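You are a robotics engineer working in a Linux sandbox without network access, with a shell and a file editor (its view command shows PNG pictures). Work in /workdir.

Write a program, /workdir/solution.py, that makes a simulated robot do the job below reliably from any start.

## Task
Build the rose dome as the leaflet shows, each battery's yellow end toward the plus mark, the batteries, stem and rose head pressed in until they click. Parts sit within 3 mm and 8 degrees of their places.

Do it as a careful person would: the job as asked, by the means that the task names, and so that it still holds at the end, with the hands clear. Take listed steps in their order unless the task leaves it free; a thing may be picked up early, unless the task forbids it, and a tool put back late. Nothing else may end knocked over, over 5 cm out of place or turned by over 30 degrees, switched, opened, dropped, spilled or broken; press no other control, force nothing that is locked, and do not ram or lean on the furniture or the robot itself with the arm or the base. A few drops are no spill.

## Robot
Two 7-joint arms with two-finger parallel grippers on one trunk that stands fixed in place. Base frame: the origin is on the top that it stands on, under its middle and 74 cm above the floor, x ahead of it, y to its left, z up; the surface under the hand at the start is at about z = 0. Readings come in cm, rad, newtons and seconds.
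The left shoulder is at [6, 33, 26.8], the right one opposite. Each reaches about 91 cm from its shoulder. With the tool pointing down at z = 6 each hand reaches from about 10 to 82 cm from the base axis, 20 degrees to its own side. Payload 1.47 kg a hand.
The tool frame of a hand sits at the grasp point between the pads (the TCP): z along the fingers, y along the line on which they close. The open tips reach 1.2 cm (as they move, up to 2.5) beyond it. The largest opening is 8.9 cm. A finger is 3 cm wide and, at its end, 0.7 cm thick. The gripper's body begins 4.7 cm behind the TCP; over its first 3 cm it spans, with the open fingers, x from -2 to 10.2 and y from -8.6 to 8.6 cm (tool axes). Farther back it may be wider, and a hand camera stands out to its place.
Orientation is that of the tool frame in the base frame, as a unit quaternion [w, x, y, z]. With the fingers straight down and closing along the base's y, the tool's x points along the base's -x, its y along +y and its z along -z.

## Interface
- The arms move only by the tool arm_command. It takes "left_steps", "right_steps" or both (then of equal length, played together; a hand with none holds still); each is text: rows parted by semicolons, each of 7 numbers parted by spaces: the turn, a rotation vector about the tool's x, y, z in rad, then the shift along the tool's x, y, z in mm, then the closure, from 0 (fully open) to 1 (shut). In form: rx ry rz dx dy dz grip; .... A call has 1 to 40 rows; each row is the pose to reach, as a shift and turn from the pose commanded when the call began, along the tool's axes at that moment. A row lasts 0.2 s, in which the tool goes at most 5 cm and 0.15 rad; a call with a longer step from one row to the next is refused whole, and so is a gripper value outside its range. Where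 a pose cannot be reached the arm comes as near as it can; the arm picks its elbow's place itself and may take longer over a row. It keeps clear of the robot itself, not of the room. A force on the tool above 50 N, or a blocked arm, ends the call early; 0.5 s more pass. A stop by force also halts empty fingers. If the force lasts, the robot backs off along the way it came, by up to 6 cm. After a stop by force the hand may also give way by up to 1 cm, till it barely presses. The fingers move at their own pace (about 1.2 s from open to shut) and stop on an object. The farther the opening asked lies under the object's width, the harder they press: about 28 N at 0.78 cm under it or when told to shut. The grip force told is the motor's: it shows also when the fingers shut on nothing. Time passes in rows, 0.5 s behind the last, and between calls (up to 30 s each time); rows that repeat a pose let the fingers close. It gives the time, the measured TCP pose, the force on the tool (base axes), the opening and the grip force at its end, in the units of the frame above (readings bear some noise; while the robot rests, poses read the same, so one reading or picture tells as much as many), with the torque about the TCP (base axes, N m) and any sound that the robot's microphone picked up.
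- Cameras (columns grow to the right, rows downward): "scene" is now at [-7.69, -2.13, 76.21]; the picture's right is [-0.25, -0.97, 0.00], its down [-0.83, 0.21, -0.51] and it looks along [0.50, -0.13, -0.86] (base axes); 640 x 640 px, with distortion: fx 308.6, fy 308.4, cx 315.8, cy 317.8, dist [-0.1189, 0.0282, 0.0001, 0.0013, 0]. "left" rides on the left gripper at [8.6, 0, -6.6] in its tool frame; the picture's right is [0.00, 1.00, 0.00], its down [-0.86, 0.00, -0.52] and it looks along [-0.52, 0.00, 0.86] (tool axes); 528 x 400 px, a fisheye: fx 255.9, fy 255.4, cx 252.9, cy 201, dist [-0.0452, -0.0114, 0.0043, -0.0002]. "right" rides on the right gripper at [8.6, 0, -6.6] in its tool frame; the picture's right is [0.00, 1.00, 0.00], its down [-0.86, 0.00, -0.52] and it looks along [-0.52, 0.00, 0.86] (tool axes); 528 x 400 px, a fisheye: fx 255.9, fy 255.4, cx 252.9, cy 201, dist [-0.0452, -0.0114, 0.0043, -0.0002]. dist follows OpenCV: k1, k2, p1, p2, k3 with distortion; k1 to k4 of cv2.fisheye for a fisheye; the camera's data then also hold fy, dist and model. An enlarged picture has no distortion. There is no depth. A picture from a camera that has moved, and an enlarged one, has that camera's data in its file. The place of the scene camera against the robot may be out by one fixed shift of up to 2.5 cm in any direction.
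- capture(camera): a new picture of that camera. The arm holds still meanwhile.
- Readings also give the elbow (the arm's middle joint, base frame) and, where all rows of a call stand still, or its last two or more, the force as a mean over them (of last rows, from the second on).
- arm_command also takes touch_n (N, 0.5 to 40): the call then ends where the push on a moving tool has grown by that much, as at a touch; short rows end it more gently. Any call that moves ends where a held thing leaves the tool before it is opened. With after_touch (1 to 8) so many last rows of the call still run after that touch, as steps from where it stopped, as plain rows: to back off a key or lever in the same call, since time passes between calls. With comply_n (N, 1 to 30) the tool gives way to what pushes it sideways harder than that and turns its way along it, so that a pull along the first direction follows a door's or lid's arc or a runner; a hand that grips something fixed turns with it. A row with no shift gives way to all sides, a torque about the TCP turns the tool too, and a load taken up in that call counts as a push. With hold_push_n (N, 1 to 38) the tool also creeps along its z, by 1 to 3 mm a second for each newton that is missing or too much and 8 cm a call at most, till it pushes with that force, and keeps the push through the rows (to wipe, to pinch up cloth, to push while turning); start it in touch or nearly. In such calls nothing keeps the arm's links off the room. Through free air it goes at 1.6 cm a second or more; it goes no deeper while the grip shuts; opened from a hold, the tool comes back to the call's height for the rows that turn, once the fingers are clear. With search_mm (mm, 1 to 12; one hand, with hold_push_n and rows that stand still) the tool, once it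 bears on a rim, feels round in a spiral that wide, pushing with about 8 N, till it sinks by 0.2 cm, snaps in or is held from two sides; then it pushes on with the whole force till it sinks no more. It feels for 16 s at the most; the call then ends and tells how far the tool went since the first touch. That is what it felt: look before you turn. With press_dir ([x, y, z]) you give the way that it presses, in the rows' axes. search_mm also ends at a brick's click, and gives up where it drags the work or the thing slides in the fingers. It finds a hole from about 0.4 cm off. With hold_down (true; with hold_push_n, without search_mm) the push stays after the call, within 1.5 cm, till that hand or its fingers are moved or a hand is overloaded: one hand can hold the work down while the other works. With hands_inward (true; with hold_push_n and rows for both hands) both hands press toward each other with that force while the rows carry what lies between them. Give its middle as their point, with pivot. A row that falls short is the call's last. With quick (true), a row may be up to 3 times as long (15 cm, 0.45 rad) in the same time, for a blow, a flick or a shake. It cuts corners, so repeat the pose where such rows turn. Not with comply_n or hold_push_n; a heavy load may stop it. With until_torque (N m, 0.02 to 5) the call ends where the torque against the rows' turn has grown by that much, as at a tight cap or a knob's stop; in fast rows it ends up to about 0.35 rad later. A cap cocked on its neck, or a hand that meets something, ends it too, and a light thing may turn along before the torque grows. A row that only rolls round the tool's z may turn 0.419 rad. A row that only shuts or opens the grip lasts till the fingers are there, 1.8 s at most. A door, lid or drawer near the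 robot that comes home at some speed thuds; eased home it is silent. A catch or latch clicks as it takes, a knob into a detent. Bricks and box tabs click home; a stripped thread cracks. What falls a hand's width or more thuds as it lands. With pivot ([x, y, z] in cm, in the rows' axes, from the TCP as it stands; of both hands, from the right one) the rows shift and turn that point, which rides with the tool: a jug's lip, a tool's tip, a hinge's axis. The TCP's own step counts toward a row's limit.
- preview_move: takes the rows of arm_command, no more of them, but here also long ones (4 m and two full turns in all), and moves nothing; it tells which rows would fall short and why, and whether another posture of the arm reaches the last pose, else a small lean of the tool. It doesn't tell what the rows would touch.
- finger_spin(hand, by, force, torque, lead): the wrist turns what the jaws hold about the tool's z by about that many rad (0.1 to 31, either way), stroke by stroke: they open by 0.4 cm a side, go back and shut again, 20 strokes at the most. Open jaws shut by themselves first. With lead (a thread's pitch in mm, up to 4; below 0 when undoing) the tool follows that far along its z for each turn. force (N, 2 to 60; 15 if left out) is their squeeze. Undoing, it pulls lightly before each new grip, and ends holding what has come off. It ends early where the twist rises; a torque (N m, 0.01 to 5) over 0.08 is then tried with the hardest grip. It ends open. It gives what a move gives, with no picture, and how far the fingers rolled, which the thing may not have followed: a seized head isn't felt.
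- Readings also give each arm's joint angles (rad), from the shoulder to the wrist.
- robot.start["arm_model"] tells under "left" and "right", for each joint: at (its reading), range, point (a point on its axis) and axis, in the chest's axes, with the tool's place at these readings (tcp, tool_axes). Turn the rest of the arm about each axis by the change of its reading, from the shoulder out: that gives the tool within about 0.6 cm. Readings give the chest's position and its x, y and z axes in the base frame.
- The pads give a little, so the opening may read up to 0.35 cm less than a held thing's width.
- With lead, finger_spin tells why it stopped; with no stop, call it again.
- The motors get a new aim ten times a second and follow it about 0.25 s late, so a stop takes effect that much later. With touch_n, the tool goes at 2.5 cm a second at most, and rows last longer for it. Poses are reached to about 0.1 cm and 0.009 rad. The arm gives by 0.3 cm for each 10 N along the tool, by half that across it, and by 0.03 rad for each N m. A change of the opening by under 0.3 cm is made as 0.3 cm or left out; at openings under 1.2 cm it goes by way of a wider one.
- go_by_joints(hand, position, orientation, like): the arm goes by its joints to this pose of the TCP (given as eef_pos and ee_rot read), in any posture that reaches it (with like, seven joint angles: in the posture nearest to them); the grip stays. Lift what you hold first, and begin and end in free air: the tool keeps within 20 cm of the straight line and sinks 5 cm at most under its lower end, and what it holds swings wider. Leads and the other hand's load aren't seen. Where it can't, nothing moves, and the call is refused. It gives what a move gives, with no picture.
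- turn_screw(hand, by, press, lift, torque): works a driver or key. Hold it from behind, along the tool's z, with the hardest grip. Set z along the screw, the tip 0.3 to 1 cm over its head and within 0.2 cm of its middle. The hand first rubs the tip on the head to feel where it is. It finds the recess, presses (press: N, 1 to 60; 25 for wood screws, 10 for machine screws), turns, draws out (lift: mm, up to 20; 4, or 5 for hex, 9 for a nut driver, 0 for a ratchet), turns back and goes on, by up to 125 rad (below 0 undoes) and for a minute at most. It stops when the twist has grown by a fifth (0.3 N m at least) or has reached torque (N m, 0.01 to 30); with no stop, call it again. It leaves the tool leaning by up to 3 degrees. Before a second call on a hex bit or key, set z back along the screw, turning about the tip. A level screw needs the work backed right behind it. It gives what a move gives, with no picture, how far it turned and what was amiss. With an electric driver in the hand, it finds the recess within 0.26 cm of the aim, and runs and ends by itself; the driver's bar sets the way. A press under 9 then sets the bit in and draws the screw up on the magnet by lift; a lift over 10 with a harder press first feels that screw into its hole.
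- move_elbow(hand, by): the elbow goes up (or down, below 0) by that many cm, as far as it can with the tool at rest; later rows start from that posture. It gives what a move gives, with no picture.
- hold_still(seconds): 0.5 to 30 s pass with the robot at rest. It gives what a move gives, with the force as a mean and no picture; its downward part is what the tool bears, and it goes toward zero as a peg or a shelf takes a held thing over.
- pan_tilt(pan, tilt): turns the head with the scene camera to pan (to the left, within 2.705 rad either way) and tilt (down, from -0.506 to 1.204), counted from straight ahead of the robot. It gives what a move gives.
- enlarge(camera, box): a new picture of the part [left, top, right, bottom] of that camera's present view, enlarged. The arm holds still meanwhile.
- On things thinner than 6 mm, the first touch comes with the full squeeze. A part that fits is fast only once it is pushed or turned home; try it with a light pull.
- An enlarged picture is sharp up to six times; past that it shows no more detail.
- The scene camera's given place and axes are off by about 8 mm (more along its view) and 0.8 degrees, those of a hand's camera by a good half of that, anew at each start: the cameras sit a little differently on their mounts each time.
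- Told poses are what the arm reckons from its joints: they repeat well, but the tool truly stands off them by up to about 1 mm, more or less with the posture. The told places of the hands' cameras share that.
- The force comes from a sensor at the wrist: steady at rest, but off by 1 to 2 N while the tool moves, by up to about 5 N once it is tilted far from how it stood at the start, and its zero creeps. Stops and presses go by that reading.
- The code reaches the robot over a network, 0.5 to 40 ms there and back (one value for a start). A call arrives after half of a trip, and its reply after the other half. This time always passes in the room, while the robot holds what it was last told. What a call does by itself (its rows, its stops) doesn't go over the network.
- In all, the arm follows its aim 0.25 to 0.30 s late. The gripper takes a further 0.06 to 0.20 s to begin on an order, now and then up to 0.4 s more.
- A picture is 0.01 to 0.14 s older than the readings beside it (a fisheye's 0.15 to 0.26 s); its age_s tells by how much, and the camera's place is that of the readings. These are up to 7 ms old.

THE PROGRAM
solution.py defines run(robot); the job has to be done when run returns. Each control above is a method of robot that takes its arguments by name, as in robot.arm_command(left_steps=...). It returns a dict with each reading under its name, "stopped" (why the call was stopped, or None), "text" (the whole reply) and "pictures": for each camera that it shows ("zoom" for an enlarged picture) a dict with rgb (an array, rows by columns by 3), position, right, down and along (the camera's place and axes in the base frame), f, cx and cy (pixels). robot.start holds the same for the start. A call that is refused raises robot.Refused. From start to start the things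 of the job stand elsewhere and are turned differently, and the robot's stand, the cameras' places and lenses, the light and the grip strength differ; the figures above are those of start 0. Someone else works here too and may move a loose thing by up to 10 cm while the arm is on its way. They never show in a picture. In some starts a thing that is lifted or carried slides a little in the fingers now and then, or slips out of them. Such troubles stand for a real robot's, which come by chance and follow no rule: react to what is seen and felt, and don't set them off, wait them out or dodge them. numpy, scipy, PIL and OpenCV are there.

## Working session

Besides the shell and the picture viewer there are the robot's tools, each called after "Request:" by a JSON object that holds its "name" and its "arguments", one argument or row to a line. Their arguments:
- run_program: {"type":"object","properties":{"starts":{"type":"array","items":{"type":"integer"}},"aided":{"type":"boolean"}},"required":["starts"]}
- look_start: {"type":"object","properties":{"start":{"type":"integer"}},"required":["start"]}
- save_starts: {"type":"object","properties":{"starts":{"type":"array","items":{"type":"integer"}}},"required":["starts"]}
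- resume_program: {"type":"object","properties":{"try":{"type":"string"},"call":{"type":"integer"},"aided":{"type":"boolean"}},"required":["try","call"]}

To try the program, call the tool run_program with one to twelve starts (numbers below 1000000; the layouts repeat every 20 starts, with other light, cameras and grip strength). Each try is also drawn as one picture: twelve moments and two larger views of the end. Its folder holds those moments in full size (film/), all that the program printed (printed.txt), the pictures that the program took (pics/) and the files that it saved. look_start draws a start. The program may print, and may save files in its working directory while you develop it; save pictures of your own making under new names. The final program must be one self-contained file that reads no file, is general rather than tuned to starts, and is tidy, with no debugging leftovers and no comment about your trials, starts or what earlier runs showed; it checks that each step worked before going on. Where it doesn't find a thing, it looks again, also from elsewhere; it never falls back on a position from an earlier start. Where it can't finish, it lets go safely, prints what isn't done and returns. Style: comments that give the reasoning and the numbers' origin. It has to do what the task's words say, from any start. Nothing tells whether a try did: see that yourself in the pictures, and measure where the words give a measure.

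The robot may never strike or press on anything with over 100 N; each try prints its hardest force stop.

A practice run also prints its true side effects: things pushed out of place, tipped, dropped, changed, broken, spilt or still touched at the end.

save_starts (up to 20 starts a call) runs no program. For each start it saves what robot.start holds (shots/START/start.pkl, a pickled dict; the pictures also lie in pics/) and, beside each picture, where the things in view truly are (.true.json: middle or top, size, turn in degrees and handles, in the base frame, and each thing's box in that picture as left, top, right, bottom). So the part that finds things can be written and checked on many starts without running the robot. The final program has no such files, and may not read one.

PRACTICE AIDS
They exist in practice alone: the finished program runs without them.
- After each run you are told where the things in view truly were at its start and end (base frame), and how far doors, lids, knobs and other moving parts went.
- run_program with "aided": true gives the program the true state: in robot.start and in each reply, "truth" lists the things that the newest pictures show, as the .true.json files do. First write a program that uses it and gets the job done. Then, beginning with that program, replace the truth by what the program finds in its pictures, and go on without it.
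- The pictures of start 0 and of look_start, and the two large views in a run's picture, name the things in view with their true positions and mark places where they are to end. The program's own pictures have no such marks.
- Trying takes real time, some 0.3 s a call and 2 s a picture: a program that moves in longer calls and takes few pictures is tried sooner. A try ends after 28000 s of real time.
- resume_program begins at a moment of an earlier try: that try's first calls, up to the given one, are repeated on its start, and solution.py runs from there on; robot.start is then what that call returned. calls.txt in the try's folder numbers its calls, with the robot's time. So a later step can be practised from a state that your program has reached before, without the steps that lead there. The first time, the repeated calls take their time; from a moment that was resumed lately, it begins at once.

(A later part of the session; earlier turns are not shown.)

```bash
cd /workdir && grep -A600 'DROPPED bow' runs/055_start2533/log.txt | cut -c1-170 | grep -E '^(size|TRUE|tipped|turned|TROUBLE|SLIP|closed|SHORT)' | head -90; grep -A600 'DROPPED bow' runs/055_start2535/log.txt | cut -c1-170 | grep -E '^(TRUE|tipped|turned|TROUBLE|SLIP|closed|SHORT)' | head -70
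```

```text
TROUBLE bow the bow was dropped
size up bow [ 37.77 -31.68   2.52] tilt 144 score 0.50
TRUE bow ([38.3, -31.1, 1.4], 144)
TROUBLE bow the fingers met something on their way down
closed 2.17 9.3 off [0.04 0.   0.48] F [ 1.  -0.7  4.5]
turned over 42.45070934114446 [ 37.51 -32.51   6.08]
size up bow [ 37.11 -31.93   2.59] tilt 145 score 0.42
size up bow [34.08 -3.57  2.49] tilt 88 score 0.04
TRUE bow ([36.6, -31.4, 1.4], 144)
closed 2.2 11.1 off [-0.05 -0.06  0.45] F [-0.1 -0.8  0.2]
turned over 42.841836627956795 [ 37.47 -32.51   6.05]
size up bow [ 38.87 -27.75   2.57] tilt 144 score 0.49
TRUE bow ([38.8, -28.6, 1.4], 144)
closed 2.2 7.4 off [ 0.06 -0.05  0.12] F [ 2.9 -1.9  4. ]
turned over 42.71725412616496 [ 37.52 -32.53   6.01]
size up bow [ 32.64 -35.18   2.49] tilt 143 score 0.52
TRUE bow ([33.3, -34.7, 1.4], 144)
closed 2.17 7.4 off [-0.04  0.05  0.28] F [0.7 0.5 2.1]
turned over 42.40988100759132 [ 32.5  -32.49   6.02]
size up bow [ 32.65 -27.93   2.48] tilt 143 score 0.54
TRUE bow ([32.6, -28.8, 1.4], 144)
closed 2.17 8.5 off [0.04 0.03 0.07] F [ 2.7 -1.2  2.5]
turned over 42.79063908428427 [ 32.52 -32.46   6.09]
size up bow [ 30.7  -26.96   2.45] tilt 144 score 0.58
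TRUE bow ([30.5, -27.8, 1.4], 144)
closed 2.17 7.6 off [-0.07 -0.01  0.16] F [ 0.5 -1.5  5.8]
turned over 42.781346954993026 [ 45.03 -32.52   6.06]
size up bow [ 42.65 -29.84   2.57] tilt 144 score 0.46
TRUE bow ([42.9, -29.1, 1.4], 144)
TROUBLE bow it does not come to stand on its foot
closed 2.29 11.2 off [-0.03  0.04  0.25] F [-1.5  1.4  5.5]
turned over 42.42490739822363 [ 42.52 -32.5    7.09]
size up bow [ 40.1  -29.67   2.54] tilt 144 score 0.47
TRUE bow ([40.3, -30.4, 1.4], 144)
closed 2.48 11.8 off [ 0.07 -0.05  0.41] F [ 3.1 -2.5  3.4]
turned over 42.54960293378438 [ 39.99 -32.49   6.08]
size up bow [ 32.42 -36.6    2.49] tilt 143 score 0.52
TRUE bow ([33.0, -36.1, 1.4], 144)
closed 2.2 8.2 off [0.11 0.03 0.48] F [1.3 0.1 3.1]
turned over 42.75551244407977 [ 32.48 -32.56   6.  ]
size up bow [ 32.64 -31.99   2.59] tilt 143 score 0.42
size up bow [36.51 -2.9   4.18] tilt 157 score 0.05
TRUE bow ([32.7, -31.2, 1.4], 144)
closed 2.36 13.3 off [-0.01 -0.01  0.55] F [1.  0.  1.2]
SLIP bow [ 32.64 -31.77   5.84] 1.89 0.0 stopped in row 5 (left hand): the held thing left the tool; the commanded pose is now the measured one
TROUBLE bow the bow has slipped out of the fingers
size up bow [ 32.4  -31.82   2.52] tilt 144 score 0.45
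TRUE bow ([32.6, -31.1, 1.4], 144)
closed 2.23 12.9 off [-0.12  0.05  0.58] F [-0.9  0.5  2.1]
turned over 59.83425008161685 [ 32.52 -32.53   5.7 ]
size up bow [ 35.88 -36.91   2.48] tilt 145 score 0.44
size up bow [ 35.09 -37.41   2.67] tilt 93 score 0.18
TRUE bow ([35.5, -36.3, 1.4], 144)
closed 1.92 0.0 off [ 0.02 -0.06  0.11] F [ 1.4 -2.  -0.1]
TROUBLE bow the fingers closed to 1.9 cm, and not on it
closed 2.2 10.5 off [0.11 0.09 0.1 ] F [ 2.8  0.1 -0.3]
turned over 42.358803882903814 [ 34.99 -32.55   7.02]
size up bow [ 34.42 -36.84   2.46] tilt 146 score 0.42
size up bow [ 34.43 -36.84   2.55] tilt 146 score 0.40
size up bow [37.58 -3.62  2.63] tilt 93 score 0.04
TRUE bow ([33.9, -36.4, 1.4], 144)
SHORT [ 32.16 -35.58  11.32] [ 31.02 -37.85  11.02] [ 1.11  0.8   0.22  1.37 -0.75  0.69 -2.12] [0.73] [ 0.4 -0.8 -2.1] ['clock: 2501.4', 'left hand out of reach, approac
TROUBLE bow the left hand does not get through: the pose is out of reach
SHORT [ 32.11 -35.57  11.43] [ 30.02 -34.2   17.86] [ 1.11  0.8   0.23  1.37 -0.74  0.69 -2.12] [0.65] [ 0.4 -0.3 -2.4] ['clock: 2503.3', 'left hand out of reach, approac
closed 2.2 10.1 off [-0.09  0.    0.05] F [ 0.9 -1.3  0.6]
turned over 59.802544729225446 [ 35.01 -32.48   5.7 ]
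size up bow [ 35.61 -30.52   2.59] tilt 143 score 0.49
TRUE bow ([35.9, -31.2, 1.4], 144)
closed 2.23 9.8 off [0.04 0.02 0.37] F [ 4.1 -1.7  3.9]
turned over 42.56179488878126 [ 47.48 -37.51   6.13]
size up bow [ 47.85 -32.04   2.56] tilt 144 score 0.48
TRUE bow ([47.8, -32.8, 1.4], 144)
closed 2.33 13.6 off [ 0.07 -0.03  0.41] F [ 3.2 -3.8  3.3]
turned over 42.52622612401275 [ 32.51 -32.5    6.13]
size up bow [ 34.24 -27.07   2.53] tilt 144 score 0.52
TRUE bow ([34.1, -27.9, 1.4], 144)
closed 2.17 8.6 off [-0.05 -0.08  0.15] F [ 1.  -4.   6.7]
turned over 42.41863431258181 [ 47.51 -37.51   6.11]
size up bow [ 45.98 -32.9    2.78] tilt 175 score 0.49
TRUE bow ([45.9, -33.0, 1.4], 176)
closed 2.33 12.6 off [-0.02  0.    0.25] F [ 0.5 -3.1  3. ]
turned over 59.74198414468783 [ 32.51 -32.47   5.66]
size up bow [ 33.93 -25.64   2.51] tilt 144 score 0.55
TRUE bow ([33.7, -26.5, 1.4], 144)
closed 2.29 8.8 off [-0.15 -0.03  0.22] F [-1.5 -2.9  5.9]
turned over 42.41379007543733 [ 47.53 -37.41   6.1 ]
size up bow [ 45.13 -34.72   2.57] tilt 144 score 0.47
TRUE bow ([45.4, -34.0, 1.4], 144)
TROUBLE bow it does not come to stand on its foot
TROUBLE bow the bow was dropped
TRUE bow ([21.7, -2.3, 1.4], 144)
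closed 2.33 11.6 off [ 0.05 -0.14  0.32] F [ 2.3 -2.1  5.2]
turned over 42.746905356850476 [ 40.03 -15.05   6.09]
TRUE bow ([36.1, -17.6, 1.4], 144)
closed 2.33 10.3 off [ 0.08 -0.01  0.33] F [-0.2 -0.4  0.2]
turned over 42.951953869373106 [ 35.02 -14.95   6.01]
TRUE bow ([31.8, -12.1, 1.4], 144)
closed 2.23 11.5 off [-0.01  0.1   0.48] F [-0.7  1.5  0.7]
turned over 42.663516723777136 [ 32.47 -14.96   6.04]
TRUE bow ([25.9, -14.0, 1.4], 144)
closed 2.21 8.9 off [-0.05 -0.    0.05] F [-0.8  0.  -1. ]
turned over 42.45270836850604 [ 39.98 -15.01   6.06]
TRUE bow ([43.3, -18.2, 1.4], 144)
closed 2.21 10.4 off [-0.02 -0.01  0.31] F [-0.5 -0.8  2.2]
turned over 42.60497599661138 [ 42.54 -15.03   7.07]
TRUE bow ([46.4, -15.4, 1.4], 144)
closed 2.35 9.1 off [-0.07 -0.4   0.24] F [-1.4 -6.6  9.8]
turned over 42.33332943911823 [ 32.5  -14.98   6.04]
TRUE bow ([30.8, -12.5, 1.4], 144)
TROUBLE bow it does not come to stand on its foot
closed 2.35 13.7 off [-0.04  0.06  0.3 ] F [-0.9  1.9  6.6]
turned over 42.675094266228044 [ 44.93 -14.97   6.03]
TRUE bow ([51.7, -16.1, 1.4], 144)
closed 2.21 10.3 off [-0.07 -0.31  0.31] F [-0.7 -3.1  6.1]
turned over 42.53841473425656 [ 45.01 -15.03   6.05]
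TRUE bow ([44.6, -16.9, 1.4], 144)
closed 2.21 9.9 off [0.03 0.04 0.03] F [-0.1 -0.3 -0.9]
turned over 42.45974088599533 [ 30.01 -15.02   6.09]
TRUE bow ([32.9, -17.4, 1.4], 144)
closed 2.21 9.0 off [0.02 0.04 0.04] F [-0.4  0.3 -0.1]
turned over 42.45406436550994 [ 32.47 -15.01   6.05]
TRUE bow ([28.6, -15.3, 1.4], 144)
closed 2.23 8.3 off [-0.    0.06  0.04] F [-0.2  0.3  1.4]
turned over 42.51336168450157 [ 42.51 -14.98   7.07]
TRUE bow ([43.6, -18.3, 1.4], 178)
closed 2.28 10.5 off [0.05 0.07 0.42] F [0.2 1.3 1.4]
turned over 59.72005117229445 [ 42.48 -14.99   6.7 ]
TRUE bow ([41.9, -13.0, 1.4], 144)
TROUBLE bow it does not come to stand on its foot
closed 2.21 11.0 off [0.07 0.01 0.26] F [2.4 1.6 3.1]
turned over 42.549901124508175 [ 42.52 -15.03   7.05]
TRUE bow ([38.4, -14.0, 1.4], 144)
closed 2.33 9.8 off [0.12 0.09 0.51] F [ 2.9 -0.7  2.6]
turned over 59.95105749087923 [ 37.57 -15.01   5.69]
TRUE bow ([34.5, -10.3, 1.4], 144)
closed 2.23 10.3 off [0.05 0.02 0.45] F [0.8 0.5 1. ]
turned over 42.54911625185542 [ 34.99 -15.04   6.03]
TRUE bow ([33.4, -12.8, 1.4], 175)
closed 2.33 13.3 off [0.05 0.07 0.41] F [-0.4  0.5 -0.4]
SLIP bow [ 36.53 -12.72   8.14] 1.92 0.0 stopped in row 7 (right hand): the held thing left the tool; the commanded pose is now the measured one
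TROUBLE bow the bow has slipped out of the fingers
TRUE bow ([35.6, -12.9, 2.6], 90)
tipped [ 37.27 -16.58   3.81] [0.04 0.01 0.01]
TRUE bow ([32.7, -15.5, 1.4], 0)
closed 2.21 8.2 off [-0.01 -0.02 -0.02] F [ 0.5 -0.1  0.7]
```

```bash
cd /workdir && ls && ls dev && wc -l dev/*.py
```

```text
dev
dev_bak_032
dev_bak_036
dev_bak_042
dev_bak_047
dev_bak_048
dev_bak_049
dev_bak_050
dev_bak_052
dev_bak_053
dev_bak_054
final_053.py
pics
runs
shots
solution.py
start0
sv
__pycache__
a_geom.py
b_arm.py
c_cam.py
cal0.py
d_parts.py
dims.py
dims2.py
e_things.py
ed.py
f_table.py
fake.py
g_cell.py
h_job.py
held_test.py
leaf0.py
lib.py
lib0.py
mk.sh
mklib.sh
mkx.sh
mont.py
mosaic.py
resume.py
rose0.py
scan0.py
scan1.py
stats.py
sum.py
survey_prog.py
tidy.py
truth.py
x_exp.py
xlib.py
y_dev.py
z_bowexp.txt
   135 dev/a_geom.py
   442 dev/b_arm.py
   309 dev/c_cam.py
    30 dev/cal0.py
   198 dev/d_parts.py
    23 dev/dims.py
    17 dev/dims2.py
   548 dev/e_things.py
     4 dev/ed.py
   168 dev/f_table.py
    66 dev/fake.py
   279 dev/g_cell.py
   595 dev/h_job.py
    15 dev/held_test.py
    48 dev/leaf0.py
  2799 dev/lib.py
    63 dev/lib0.py
    12 dev/mont.py
    12 dev/mosaic.py
     4 dev/resume.py
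    38 dev/rose0.py
    36 dev/scan0.py
    22 dev/scan1.py
    12 dev/stats.py
    26 dev/sum.py
   944 dev/survey_prog.py
    19 dev/tidy.py
     7 dev/truth.py
   175 dev/x_exp.py
  1392 dev/xlib.py
   128 dev/y_dev.py
  8566 total
```

```bash
cd /workdir && cat dev/h_job.py
```

```text
# ---------------------------------------------------------------- the job

ATTEMPTS = 7


def rising(tool):
    """The way up by 1 cm in the plane of the pads."""
    across = tool.R[:, 1]
    way = UP - across * across[2]
    return way / way[2]


def approach(tool):
    """The way to a grip: from where the fingers clear the part, along them, then down between them."""
    over = tool.shifted(2 * rising(tool))
    return [over.shifted(-5.2 * tool.axis), over, tool]


class Job(Cell):
    """Builds the dome, part by part: take it, line it up, lower it, press it, look at it."""

    def build(self):
        if not resumed(self):   #D
            self.survey()   #D
        self.survey()   #F
        for part in self.parts:
            if part.seat: continue   #D
            checkpoint(self, part)   #D
            lost = None
            for attempt in range(ATTEMPTS):
                try:
                    log("=====", part.name, self.last["clock"])   #D
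                    if attempt:
                        self.let_go()
                    if lost:
                        self.find(lost)
                    for earlier in self.parts[:self.parts.index(part)]:
                        if earlier.seat is None:   # it has had to come off again
                            self.build_in(earlier)
                    self.build_in(part)
                    break
                except Trouble as trouble:
                    print(f"{part.name}: {trouble}")
                    log("TROUBLE", part.name, trouble)   #D
                    lost = trouble.thing if isinstance(trouble, Lost) else None
            else:
                part.seat = None
                raise Trouble(f"the {part.name} would not go in")

    def build_in(self, part):
        if part.seat is None:
            for thing in (self.base, part):
                if thing.pose is None:
                    self.find(thing)
            for other in self.parts[:self.parts.index(part):-1]:
                if other.pose and self.on_base(other) and not self.put_aside(other):
                    raise Trouble(f"no hand has room to take the {other.name} off the base")
            self.stand_up(part)
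            self.put_in(self.fetch(part, self.ways_in))
        self.inspect(part)

    def fetch(self, part, ends):
        """Take a part, making room for that if need be; gives the hand."""
        hand = self.take(part, ends)
        if hand is None:
            self.make_way(part, ends)
            hand = self.take(part, ends)
        if hand is None:
            raise Trouble("no hand has room to take it and bring it down where it belongs")
        return hand

    def make_way(self, part, ends):
        """Set a neighbour aside that is in the way, or else bring the part itself into the open."""
        loose = [other for other in self.parts
                 if other.pose and not other.seat and (other is not self.stem or other.askew)]
        loose.sort(key=lambda other: length(other.place - part.place))
        in_the_way = [other for other in loose[:4] if other is not part and self.plan(part, ends(part), [other])]
        if not any(self.put_aside(other) for other in in_the_way + [part] * (part in loose)):
            if part in loose and not part.heavy and not self.on_base(part):
                self.drag_out(part)

    # ---- choosing

    def free_seats(self, part):
        taken = [other.seat.p for other in self.built()[1:] if other.name == part.name]
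        return [seat for seat in part.seats() if all(length(seat.p - p) > 1 for p in taken)]

    def build_top(self):
        return max(thing.top + (thing.seat.p[2] if thing.seat else 0) for thing in self.built())

    def ways_in(self, part):
        """The part's last stretch to each of its seats, from 2 cm over all that is built so far."""
        seats = [self.base.pose * seat for seat in self.free_seats(part)]
        over = 2.0 if part.hold is part.usual else 4.5   # other holds have the fingers lower than its foot
        return [[Pose(at_height(seat.p, self.build_top() + over), seat.R), seat] for seat in seats]

    def ways_aside(self, part, count=1, R=None):
        """Its last stretch to so many bare patches of the table, near by and in easy reach, in eight turns.

        It comes to lie as it lay before, or else with the axes R.
        """
        pose = part.pose or self.origin
        pose = pose if R is None else Pose(pose.p, R)
        place = pose(part.middle)
        spots = np.mgrid[20:51:2.5, -50:51:2.5, 1:2].reshape(3, -1).T
        # Tall things need a wider berth than flat ones: the gripper's body is 8 cm wider than the fingers.
        room = np.min([np.minimum(distance(spots), distance(spots + 9 * UP) - 8 * (distance(spots + 9 * UP) < 14))
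                       for distance in self.obstacles([part])[1:]], 0)
        room = np.minimum(room, length(spots[:, None, :2] - FEET).min(1) - 15)
        merit, ends = np.minimum(room, part.core + 8) - 0.03 * (length(spots - place) + length(spots - 35 * X)), []
        foot = pose.shifted(-at_height(place, part.lowest(pose)))
        for _ in range(count):
            spot = spots[merit.argmax()]
            merit[length(spots - spot) < 12] = -np.inf
            ends += [upright(at_height(spot, 0), turn) * foot for turn in ROUND[::2]]
        return [[end.shifted(6 * UP), end] for end in ends]

    def reach(self, hand, ways, gap, touched):
        """What each of the tool's ways costs this hand, with the other one parked."""
        keys = np.round([[*way[-1].p, *way[-1].R.ravel()] for way in ways], 2) + 0.0
        _, first, back = np.unique(keys, axis=0, return_index=True, return_inverse=True)
        return hand.postures([ways[i] for i in first], gap, touched, other=False)[0][back.ravel()]

    def touched(self, part):
        """What the hand comes near on purpose when it takes the part."""
        return [thing for thing in self.things if thing.pose and self.on_base(thing)] if self.on_base(part) else [part]

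    def finger_room(self, part, ignore=()):
        """For each grip, the room round the fingers while they close."""
        fingers = np.vstack([finger_spheres(gap) for gap in np.linspace(np.mean(part.widths), part.wide, 3)])
        takes = [part.pose * grip for grip, _ in part.grips]
        # Raised by 0.45 cm, so that what the part stands on does not count as being in the way.
        places = np.array([take.p + 0.45 * UP for take in takes])
        spheres = placed(places, np.array([take.R for take in takes]), fingers)
        room = room_left(spheres, self.obstacles(self.touched(part) + list(ignore)))
        lowest = spheres[np.arange(len(takes)), (spheres[..., 2] - spheres[..., 3]).argmin(1)]
        over_floor = np.array([z - radius - 0.45 - self.floor(np.array([x, y, z])) for x, y, z, radius in lowest])
        return np.where(over_floor > (-0.12 if part.askew else -0.3), room, -1)

    def plan(self, part, ends, ignore=()):
        """The hands and grips (by number) that can take the part and bring it down one of ends, the best first."""
        takes = [approach(part.pose * grip)[::2] for grip, _ in part.grips]
        puts = [[pose * grip for pose in way] for grip, _ in part.grips for way in ends]
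        room = self.finger_room(part, ignore)
        own = np.array([cost for _, cost in part.grips]) + 12 * np.maximum(0, 0.55 - room) + 2.5 * part.tries
        own[room < -0.15] = np.inf
        options = []
        for hand in self.hands:
            costs = own + self.reach(hand, takes, part.wide, self.touched(part) + list(ignore))
            if np.isfinite(costs).any():
                costs += self.reach(hand, puts, np.mean(part.widths), self.built()).reshape(len(takes), -1).min(1)
                options += [(cost, hand, k) for k, cost in enumerate(costs) if np.isfinite(cost)]
        options.sort(key=lambda option: option[0])
        log("plan", part.name, len(options), [(round(c, 1), h.name[0], round(float(np.arcsin(-part.grips[k][0].R[2, 0])), 2), room[k].round(2)) for c, h, k in options[:3]])   #D
        return [option[1:] for option in options]

    # ---- taking

    def take(self, part, ends):
        """Look at the part, grip it and lift it; gives the hand, or None if there is no room for that.

        ends(part) gives the ways down which the part is to go afterwards.
        """
        on_base = self.on_base(part)
        options = self.plan(part, ends(part))
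        hand = options[0][0] if options else self.hands[int(part.place[1] < 0)]
        self.mind_dome(hand)
        if part is not self.dome and not part.askew and self.vacant(part, part.place):
            self.glance(hand, part)
        for _ in range(3):
            before, room = part.pose, self.finger_room(part)
            for hand, k in self.plan(part, ends(part))[:6]:
                hand.set_gap(part.loose if on_base and part.hold is part.usual else part.wide)
                grip = part.grips[k][0]
                way = approach(before * grip)[::2]
                views = self.sight(hand, way[0], part.extent(before), way, self.touched(part))
                if views:
                    hand.glide(way[0])
                    break
            else:
                return None
            pose, score = part.gauge_built(views, before) if on_base and part.green else part.gauge(views, before)
            show(f"take_{part.name}", views, [(pose, part.outline)])   #D
            log("gauge", pose.p, "moved", pose.p - before.p, "yaw %.1f tilt %.1f score %.2f" % (np.degrees(pose.yaw), np.degrees(pose.tilt), score))   #D
            if score < part.seen:
                part.tries[k] += 1
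                part.misses.append(part.place)
                raise Lost(part)
            self.record(part, pose)
            # The grip was chosen for the rough pose; it holds good if the exact one is much the same.
            if (length(pose(grip.p) - before(grip.p)) < 1.2 and length(rotvec(pose.R @ before.R.T)) < 0.4
                    and self.finger_room(part)[k] > min(0.3, room[k] - 0.1)):
                break
        part.tries[k] += 1
        hover, over, tool = approach(part.pose * grip)
        hand.glide(hover)
        # Reaching for the foot of a fallen part, the fingers may come down on its leaves or loops a little early.
        if (hand.follow([over, tool], step=0.5, touch_n=5)
                and hand.pose.p[2] - tool.p[2] > (0.25 if part.hold is part.usual else 0.45)):
            raise Trouble("the fingers met something on their way down")
        hand.set_gap(part.squeeze)
        log("closed", hand.gap, hand.reading("finger_force"), "off", hand.pose.p - tool.p, "F", hand.force)   #D
        if not hand.grips(part):
            raise Trouble(f"the fingers closed to {hand.gap:.1f} cm, and not on it")
        hand.part, hand.held, self.origin = part, hand.pose.inverse() * part.pose, part.pose
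        part.pose, part.misses = None, []
        if on_base:
            hand.glide(tool.shifted((self.build_top() + 2 - self.origin.p[2]) * UP), step=1.2)
        else:
            hand.glide(over, hover, step=1.2)
        return hand

    def gauge_held(self, hand):
        """See how the part sits in the fingers now."""
        part = hand.part
        points = hand.held(part.held_outline(hand.held.inverse()(hand.camera.p))[:, :3])
        middle, radius = points.mean(0), length(points - points.mean(0)).max()
        here = hand.aim
        if part.green:
            hand.follow([self.backdrop(hand, here(middle), radius + 0.3)])
        view = hand.shot(hand.pose(points), 1.5)
        log("backdrop", hand.aim.p - here.p)   #D
        hand.glide(here)
        guess = view.tool * hand.held
        view.load = ()
        pose, score = part.gauge_held(view, guess)
        show(f"held_{part.name}", view, [(pose, part.held_outline)])   #D
        log("held", (pose.p - guess.p) @ view.tool.R, np.degrees(rotvec(pose.R @ guess.R.T) @ view.tool.R), "score %.2f" % score, "gap", hand.gap)   #D
        if score >= SEEN:
            hand.held = view.tool.inverse() * pose

    # ---- building in

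    def landmarks(self):
        """Outlines in the base's frame: one by which the build is found, and that of its free top."""
        if not self.cover.seat:
            return base_outline, base_outline
        if self.dome.seat:
            return (moved(self.dome.seat, knob_outline),) * 2
        if not self.stem.seat:
            return moved(self.cover.seat, cover_outline), post_outline
        moss = moved(self.cover.seat, moss_outline)

        def mound(eye):
            return np.vstack([moss(eye), plinth_outline(eye)])
        bare = self.built()[-1]
        if bare is self.stem or bare.height + bare.top < 11:
            low = POST_TOP + 0.6 if bare is self.stem else bare.height + 1.9
            return mound, lambda eye: shaft_outline(low, self.stem.height + STEM_LENGTH, eye)
        return mound, mound

    def gauge_base(self, views, whole, top):
        # Later on, the build itself hides much of the outline.
        turn, least = (0.05, 0.38) if whole is base_outline else (FIXED, 0.7 * SEEN)
        standing = upright(at_height(self.base.pose.p, 0), self.base.pose.yaw)
        pose, score = locate(views, whole, [standing], 1.6, [0.3, 0.3, 0.04, FIXED, FIXED, turn])
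        if score < least:
            show("lost_base", views, [(pose, whole)])   #D
            raise Lost(self.base)
        exact, share = fit(views, top, pose, [0.08, 0.08, 0.03, FIXED, FIXED, FIXED], 0.15)
        show("base", views, [(pose, whole), (exact, top)])   #D
        log("base", pose.p, "moved", pose.p - self.base.pose.p, "yaw %.1f score %.2f" % (np.degrees(pose.yaw), score), "top", exact.p - pose.p, "%.2f" % share)   #D
        self.record(self.base, exact if share > 0.5 else pose)
        if not self.cover.seat:
            self.mind_batteries(views)
        elif not self.rose.seat:
            self.mind_leaves(views)

    def mind_batteries(self, views):
        """See that those put in are still there before the cover hides them; an empty cradle scores about 0.15."""
        for part in self.parts[:2]:
            if part.seat and fit(views, part.outline, part.pose, [0.15, 0.15, 0.15, FIXED, FIXED, 0.03])[1] < 0.26:
                part.seat = None
                raise Lost(part, "does not show in its cradle")

    def mind_leaves(self, views):
        """Whatever touches the upper leaves may turn the lower ones; then all from there up count as loose again."""
        # The task allows 8 degrees, and the measure may be 3 off.
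        poses = {part: part.twist(views, part.pose, np.pi / part.turns, np.radians(5))
                 for part in self.leaves if part.seat}
        lowest = next((part for part, pose in poses.items() if pose), None)
        if lowest:
            for part, pose in poses.items():
                if part.height >= lowest.height:
                    part.seat, part.pose = None, pose or part.pose
            raise Trouble(f"the {lowest.name} sits turned on the stem")
< truncated lines 287-321 >
...is passed slowly.
            bears = self.sink(hand, goal, part.lead - 0.5, force, 0.15) or self.sink(hand, goal, force=force, step=0.3)
            over = hand.pose.p[2] - goal.p[2]
            if self.clicks > clicks or not bears or over < part.slack:
                return bears or self.clicks > clicks
            if over > part.lead - 0.6 and force == 6:   # a mere graze would have given way to that
                hand.send([hand.aim] * 3, hold_push_n=5, search_mm=3, press_dir=hand.downward)
                log("SEARCH", hand.pose.p - goal.p, self.last["text"][:0], self.last["stopped"])   #D
                if self.clicks > clicks:
                    return True
        # Held askew, it may jam on its guide; it goes on from there when it is pressed, or by itself when let go.
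        return over < part.lead - (0.6 if part.click else 1.0)

    def press(self, hand, clicks):
        """Push down in steps of up to 8 N till the part clicks; 40 N is more than any of them needs."""
        # A push from a bent arm also pushes toward its shoulder; the aim is moved against that.
        out = hand.aim.p - hand.chain.shoulder
        sway = out * [1, 1, 0] * out[2] / (out[:2] @ out[:2])
        for _ in range(26):
            felt = hand.force - self.unloaded
            if self.clicks > clicks or felt[2] > 40:
                break
            sink = 0.03 * min(8, 44 - felt[2])
            stopped = hand.send([hand.aim.shifted(sink * (sway - UP) + 0.01 * felt * [1, 1, 0])])
            log("  press", hand.pose.p, hand.force - self.unloaded, hand.gap)   #D
            if stopped:
                break
        hand.send([Pose(hand.pose.p, hand.aim.R)])
        return self.clicks > clicks

    def withdrawn(self, hand):
        """The tool's pose raised in the plane of the pads, till the fingers are 2 cm over the build."""
        lowest = hand.aim(finger_spheres(hand.gap)[:, :3])[:, 2].min() - 0.35
        return hand.aim.shifted(max(self.build_top() + 2 - lowest, 0) * rising(hand.aim))

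    def release(self, hand, part, opening):
        """Open the fingers. Where they may be under the part, they back out level before they go up."""
        hand.set_gap(opening)
        if part.hold is not part.usual:
            eased = hand.aim.shifted(0.25 * UP)
            hand.follow([eased, eased.shifted(-4 * heading(bearing(eased.axis)))], step=0.4, touch_n=4)
            part.hold_by(part.usual)

    def put_in(self, hand):
        """Carry the hand's part to the base, low over the table, set it in its place and let go."""
        part = hand.part
        for _ in range(3):
            seat, clicks = self.line_up(hand, part), self.clicks
            above = hand.aim
            try:
                down = self.lower(hand, self.base.pose * seat) and (not part.click or self.press(hand, clicks))
            except Lost:   # it has slid out right over its place, so that is where it is looked for
                down = True
            if down:
                hand.part, part.seat, part.fast = None, seat, self.clicks > clicks
                self.record(part, self.base.pose * seat)
                self.release(hand, part, part.loose)
                self.builder = hand, self.base.pose.inverse() * self.withdrawn(hand)
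                return hand.glide(self.withdrawn(hand), step=1.5)
            hand.glide(Pose(at_height(hand.aim.p, above.p[2]), hand.aim.R), step=1.0)
        raise Trouble("it does not go home")

    def view_built(self, part):
        """The pose in which a part is seen in the build, with the hand clear of it; from up to three sides."""
        hand, above = self.builder
        if part is self.dome:   # from nearer than 14 cm to its axis, its shoulder shows right beside its foot
            out = at_height(above(hand.camera.p), 0)
            above = above.shifted(14 * unit(out) - out)
        # The base is light and goes along with whatever steers a part, so it is measured in the same pictures.
        marks = (plinth_outline,) * 2 if part is self.dome else () if self.dome.seat else self.landmarks()
        points = np.vstack([self.base.pose(all_round(mark)) for mark in marks]
                           + [part.extent(part.pose)] * (part is not self.dome))
        sights = (self.sight(hand, self.base.pose * Pose(R=rot(turn * UP)) * above, points)
                  for turn in (0, 0.8, -0.8, 1.6, -1.6, np.pi))
        found = []
        for views in islice(filter(None, sights), 3):
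            if marks:
                self.gauge_base(views, *marks)
            pose, score = part.gauge_built(views, part.pose)
            show(f"inspect_{part.name}", views, [(pose, part.outline)])   #D
            log("inspect", pose.p - part.pose.p, "turn %.1f score %.2f" % (np.degrees(length(rotvec(pose.R @ part.pose.R.T))), score))   #D
            found.append((score, self.base.pose.inverse() * pose))
            if score > (0.6 if part is self.dome else 0.44):
                break
        if not found:
            raise Trouble(f"there is no room to look at the {part.name} in its place")
        score, pose = max(found, key=lambda one: one[0])
        return self.base.pose * pose if score >= part.seen else None

    def inspect(self, part):
        """See that the part stays in its place; if not, it counts as loose again."""
        pose = self.view_built(part)
        if pose is None:
            part.seat = None
            raise Lost(part)
        off, turn = pose.p - part.pose.p, length(rotvec(pose.R @ part.pose.R.T))
        if max(length(off[:2]), abs(off[2])) > part.play or turn > np.radians(5.5) or part.click and not part.fast:
            part.seat, part.pose = None, pose
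            raise Trouble(f"it sits loose, {length(off):.1f} cm and {np.degrees(turn):.0f} degrees off its place")
        if self.dome.seat:
            self.centre_dome(pose if part is self.dome else self.view_built(self.dome))
        if part is not self.parts[-1]:
            self.glance(self.builder[0], self.base)

    def centre_dome(self, pose):
        """Nothing guides the dome, and the bow may drag it; it has to be seen well within the task's 3 mm."""
        for allowed in (0.16, 0.19, 0.22, 0.25):
            if pose is None:
                raise Trouble("the dome's foot is not to be seen on the base")
            if length((pose.p - self.dome.pose.p)[:2]) < allowed:
                return
            self.shift_dome(pose, (self.dome.pose.p - pose.p) * [1, 1, 0])
            pose = self.view_built(self.dome)
        raise Trouble("the dome does not stay in the middle of the base")

    def shift_dome(self, pose, by):
        """Lift the dome a little by the top of its knob, across the bow's loops, and shift it."""
        hand, dome = self.builder[0], self.dome
        pose = upright(pose.p, self.base.pose.yaw)
        options = grips([0, np.pi], LEANS[:5], FLANGE + 1.55, KNOB_TOP - 0.6, 2.1)
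        ways = [approach(pose * grip)[::2] for grip, _ in options]
        k = np.argmin(self.reach(hand, ways, dome.wide, self.built()) + [cost for _, cost in options])
        hand.set_gap(dome.wide)
        views = self.sight(hand, ways[k][0], dome.extent(pose), ways[k], self.built())
        if not views:
            raise Trouble("there is no room to take the dome by its knob")
        # The knob is measured itself, so that closing on it does not move the dome.
        knob, score = fit(views, knob_outline, pose, [0.1, 0.1, 0.03, FIXED, FIXED, FIXED])
        show("knob", views, [(knob, knob_outline)])   #D
        hover, over, tool = approach((knob if score >= SEEN else pose) * options[k][0])
        hand.glide(hover)
        if not hand.follow([over, tool], step=0.5, touch_n=5):
            hand.set_gap(0)
            foot = hand.pose.inverse()(pose.p)
            log("SHIFT", by, knob.p - pose.p, round(score, 2), hand.gap, hand.pose.p - tool.p)   #D
            hand.glide(tool.shifted(0.4 * UP), step=0.2)
            hand.align(foot, pose.p + by)
            self.sink(hand, tool, step=0.15)
            hand.set_gap(dome.wide)
        hand.glide(over, hover, step=1.5)

    # ---- putting aside

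    def put_aside(self, part):
        """Bring a part to a bare patch of the table; False if there is no room to take it."""
        log("MAKE WAY", part.name)   #D
        hand = self.take(part, self.ways_aside)
        if hand:
            self.gauge_held(hand)
            self.set_down(hand, self.ways_aside(part))
        return hand is not None

    def set_down(self, hand, ends):
        """Put what the hand holds down at the end of one of these ways of the part, or else elsewhere, and go up."""
        part = hand.part
        spare = self.ways_aside(part, 5)
        ways = [[pose * hand.held.inverse() for pose in way] for way in ends + spare]
        costs = [20 * way[-1].tilt + 0.7 * part.lowest(way[-1]) + 6 * (way in spare) for way in ends + spare]
        chosen = hand.go(ways, costs, touched=self.boards)
        # With no way to anywhere, it is at least lowered onto what is under it.
        end = hand.aim.shifted(-part.lowest(hand.aim * hand.held) * UP) if chosen is None else ways[chosen][-1]
        self.sink(hand, end, -0.8 if part.lowest(end * hand.held) < 1.5 else 0)
        self.record(part, hand.pose * hand.held)
        hand.part = None
        self.release(hand, part, part.wide)
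        part.lies(None)
        hand.follow(approach(hand.aim)[:1], step=1.5)
        self.overhead(hand, part.place)

    def stand_up(self, part):
        """Bring a fallen part back on its foot: from upside down onto its side, and from there upright."""
        for _ in range(6):
            if part.pose.tilt < STANDING or part.hold is part.sideways:
                return
            if part.hold is part.overturned:
                self.turn_over(part)
            else:
                self.tip_over(part)
            self.find(part)
        raise Trouble("it does not come to stand on its foot")

    def turn_over(self, part):
        """Take it by its foot, lean the hand far over and let go low over the table; its weight does the rest."""
        hand = self.fetch(part, self.ways_aside)
        # The farther it leans, the higher the hand has to stay for its body to clear the table.
        leans = (-1.3, -1.15, -1.0) if hand.held.axis[0] > 0 else (0.85, 0.75, 0.6)
        self.set_down(hand, [[pose.shifted(higher * UP) for pose in way] for lean in leans
                             for way in self.ways_aside(part, 2, pointing_down(0, lean) @ hand.held.R)
                             for higher in (0.6, 1.6, 2.6, 3.6, 4.6)])
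        log("turned over", np.degrees(part.pose.tilt), part.pose.p)   #D

    def crest(self, part):
        """The middle of what is highest of a part."""
        points = part.extent(part.pose)
        return points[points[:, 2] > points[:, 2].max() - 0.2].mean(0)

    def fingertip(self, part, paths, sides):
        """Bring shut fingers to the start of one of these paths of their tip; gives the hand and its further way."""
        tools = grips(sides, LEANS, 0, 0.3, 0)
        ways = [[tool.shifted(point) for point in path] for path in paths for tool, _ in tools]
        self.record(part, None)
        for hand in self.hands[::1 if part.last_place[1] > 0 else -1]:
            self.park(hand.other)
            hand.set_gap(0)
            chosen = hand.go(ways, [2 * rank + cost for rank in range(len(paths)) for _, cost in tools], need=0.3)
            if chosen is not None:
                return hand, ways[chosen][1:]
        raise Trouble("no hand has room to put a finger to it")

    def tip_over(self, part):
        """Stroke the top of a part that lies on its side toward its foot."""
        way, top, floor = -heading(bearing(part.pose.axis)), self.crest(part), self.floor(part.place)
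        # The tips pass over it once it stands; 1.5 cm take it well past its balance.
        top[2] = floor + max(part.extent(Pose())[:, 2].max() + 0.15, 0.75 * (top[2] - floor))
        path = top + [6 * UP - 3.5 * way, -3.5 * way, 1.5 * way]
        hand, sweep = self.fingertip(part, [path], bearing(way) + ROUND[::4])
        hand.follow(sweep, step=0.3, touch_n=3)
        log("tipped", top, hand.pose.p - sweep[-1].p)   #D
        hand.glide(hand.aim.shifted(6 * UP))

    def drag_out(self, part):
        """Draw a part 8 cm toward the open table by a fingertip on its top; the pad holds better than the table."""
        top, spheres = self.crest(part), part.spheres(part.pose)
        around = self.obstacles([part])[1:] + [hand.column() for hand in self.hands]
        pulls = 8 * heading(ROUND)
        midway, end = (room_left(spheres + np.pad(share * pulls, ((0, 0), (0, 1)))[:, None], around)
                       for share in (0.4, 1))
        merit = np.minimum(end, 10) + 3 * np.minimum(midway, 0) - 0.1 * length(top + pulls - 35 * X)
        # Set down a little toward the open side, the tip keeps off what the part lies against.
        paths = [top + [6 * UP + pull / 4, pull / 18, pull] for pull in pulls[np.argsort(-merit)[:4]]]
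        hand, (touch, end) = self.fingertip(part, paths, ROUND[::2])
        hand.glide(touch.shifted(UP))
        if self.sink(hand, touch, step=0.2):
            start = hand.aim
            hand.send([start.shifted(share * (end.p - touch.p)) for share in np.linspace(0, 1, 25)],
                      hold_push_n=4, press_dir=hand.downward)
            part.last_place = part.last_place + hand.pose.p - start.p
            log("dragged", start.p - touch.p, hand.pose.p - start.p, hand.force)   #D
        hand.glide(hand.aim.shifted(6 * UP))
        self.find(part)

    def let_go(self):
        """After trouble: put back what a hand holds, open the fingers and go up."""
        for hand in self.hands:
            if hand.part:
                hand.follow([hand.aim.shifted(UP)])
                self.set_down(hand, [[self.origin.shifted(6 * UP), self.origin]])
            elif hand.pose.p[2] < 28:
                hand.set_gap(min(hand.gap + 1.2, FULL_GAP))
                hand.follow(approach(hand.aim)[1::-1], step=1.5)
                self.overhead(hand, hand.pose.p)

    def stand_back(self):
        """Leave both hands empty and out at the sides."""
        for step in (self.let_go, self.let_go, *(partial(self.park, hand) for hand in self.hands)):
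            try:
                step()
            except (Trouble, self.robot.Refused) as trouble:
                print(f"While standing back: {trouble}.")


def run(robot):
    job = Job(robot)
    try:
        if not experiment(job):   #D
            job.build()   #D
        job.build()   #F
    except (Trouble, robot.Refused) as trouble:
        print(f"Stopped: {trouble}.")
        log("GAVE UP", trouble)   #D
    job.stand_back()
    undone = [part.name for part in job.parts if part.seat is None]
    print(f"Not built in: {', '.join(undone)}." if undone else "The rose dome is built.")
    verdict(job)   #D
    log("END", job.last["clock"])   #D
```

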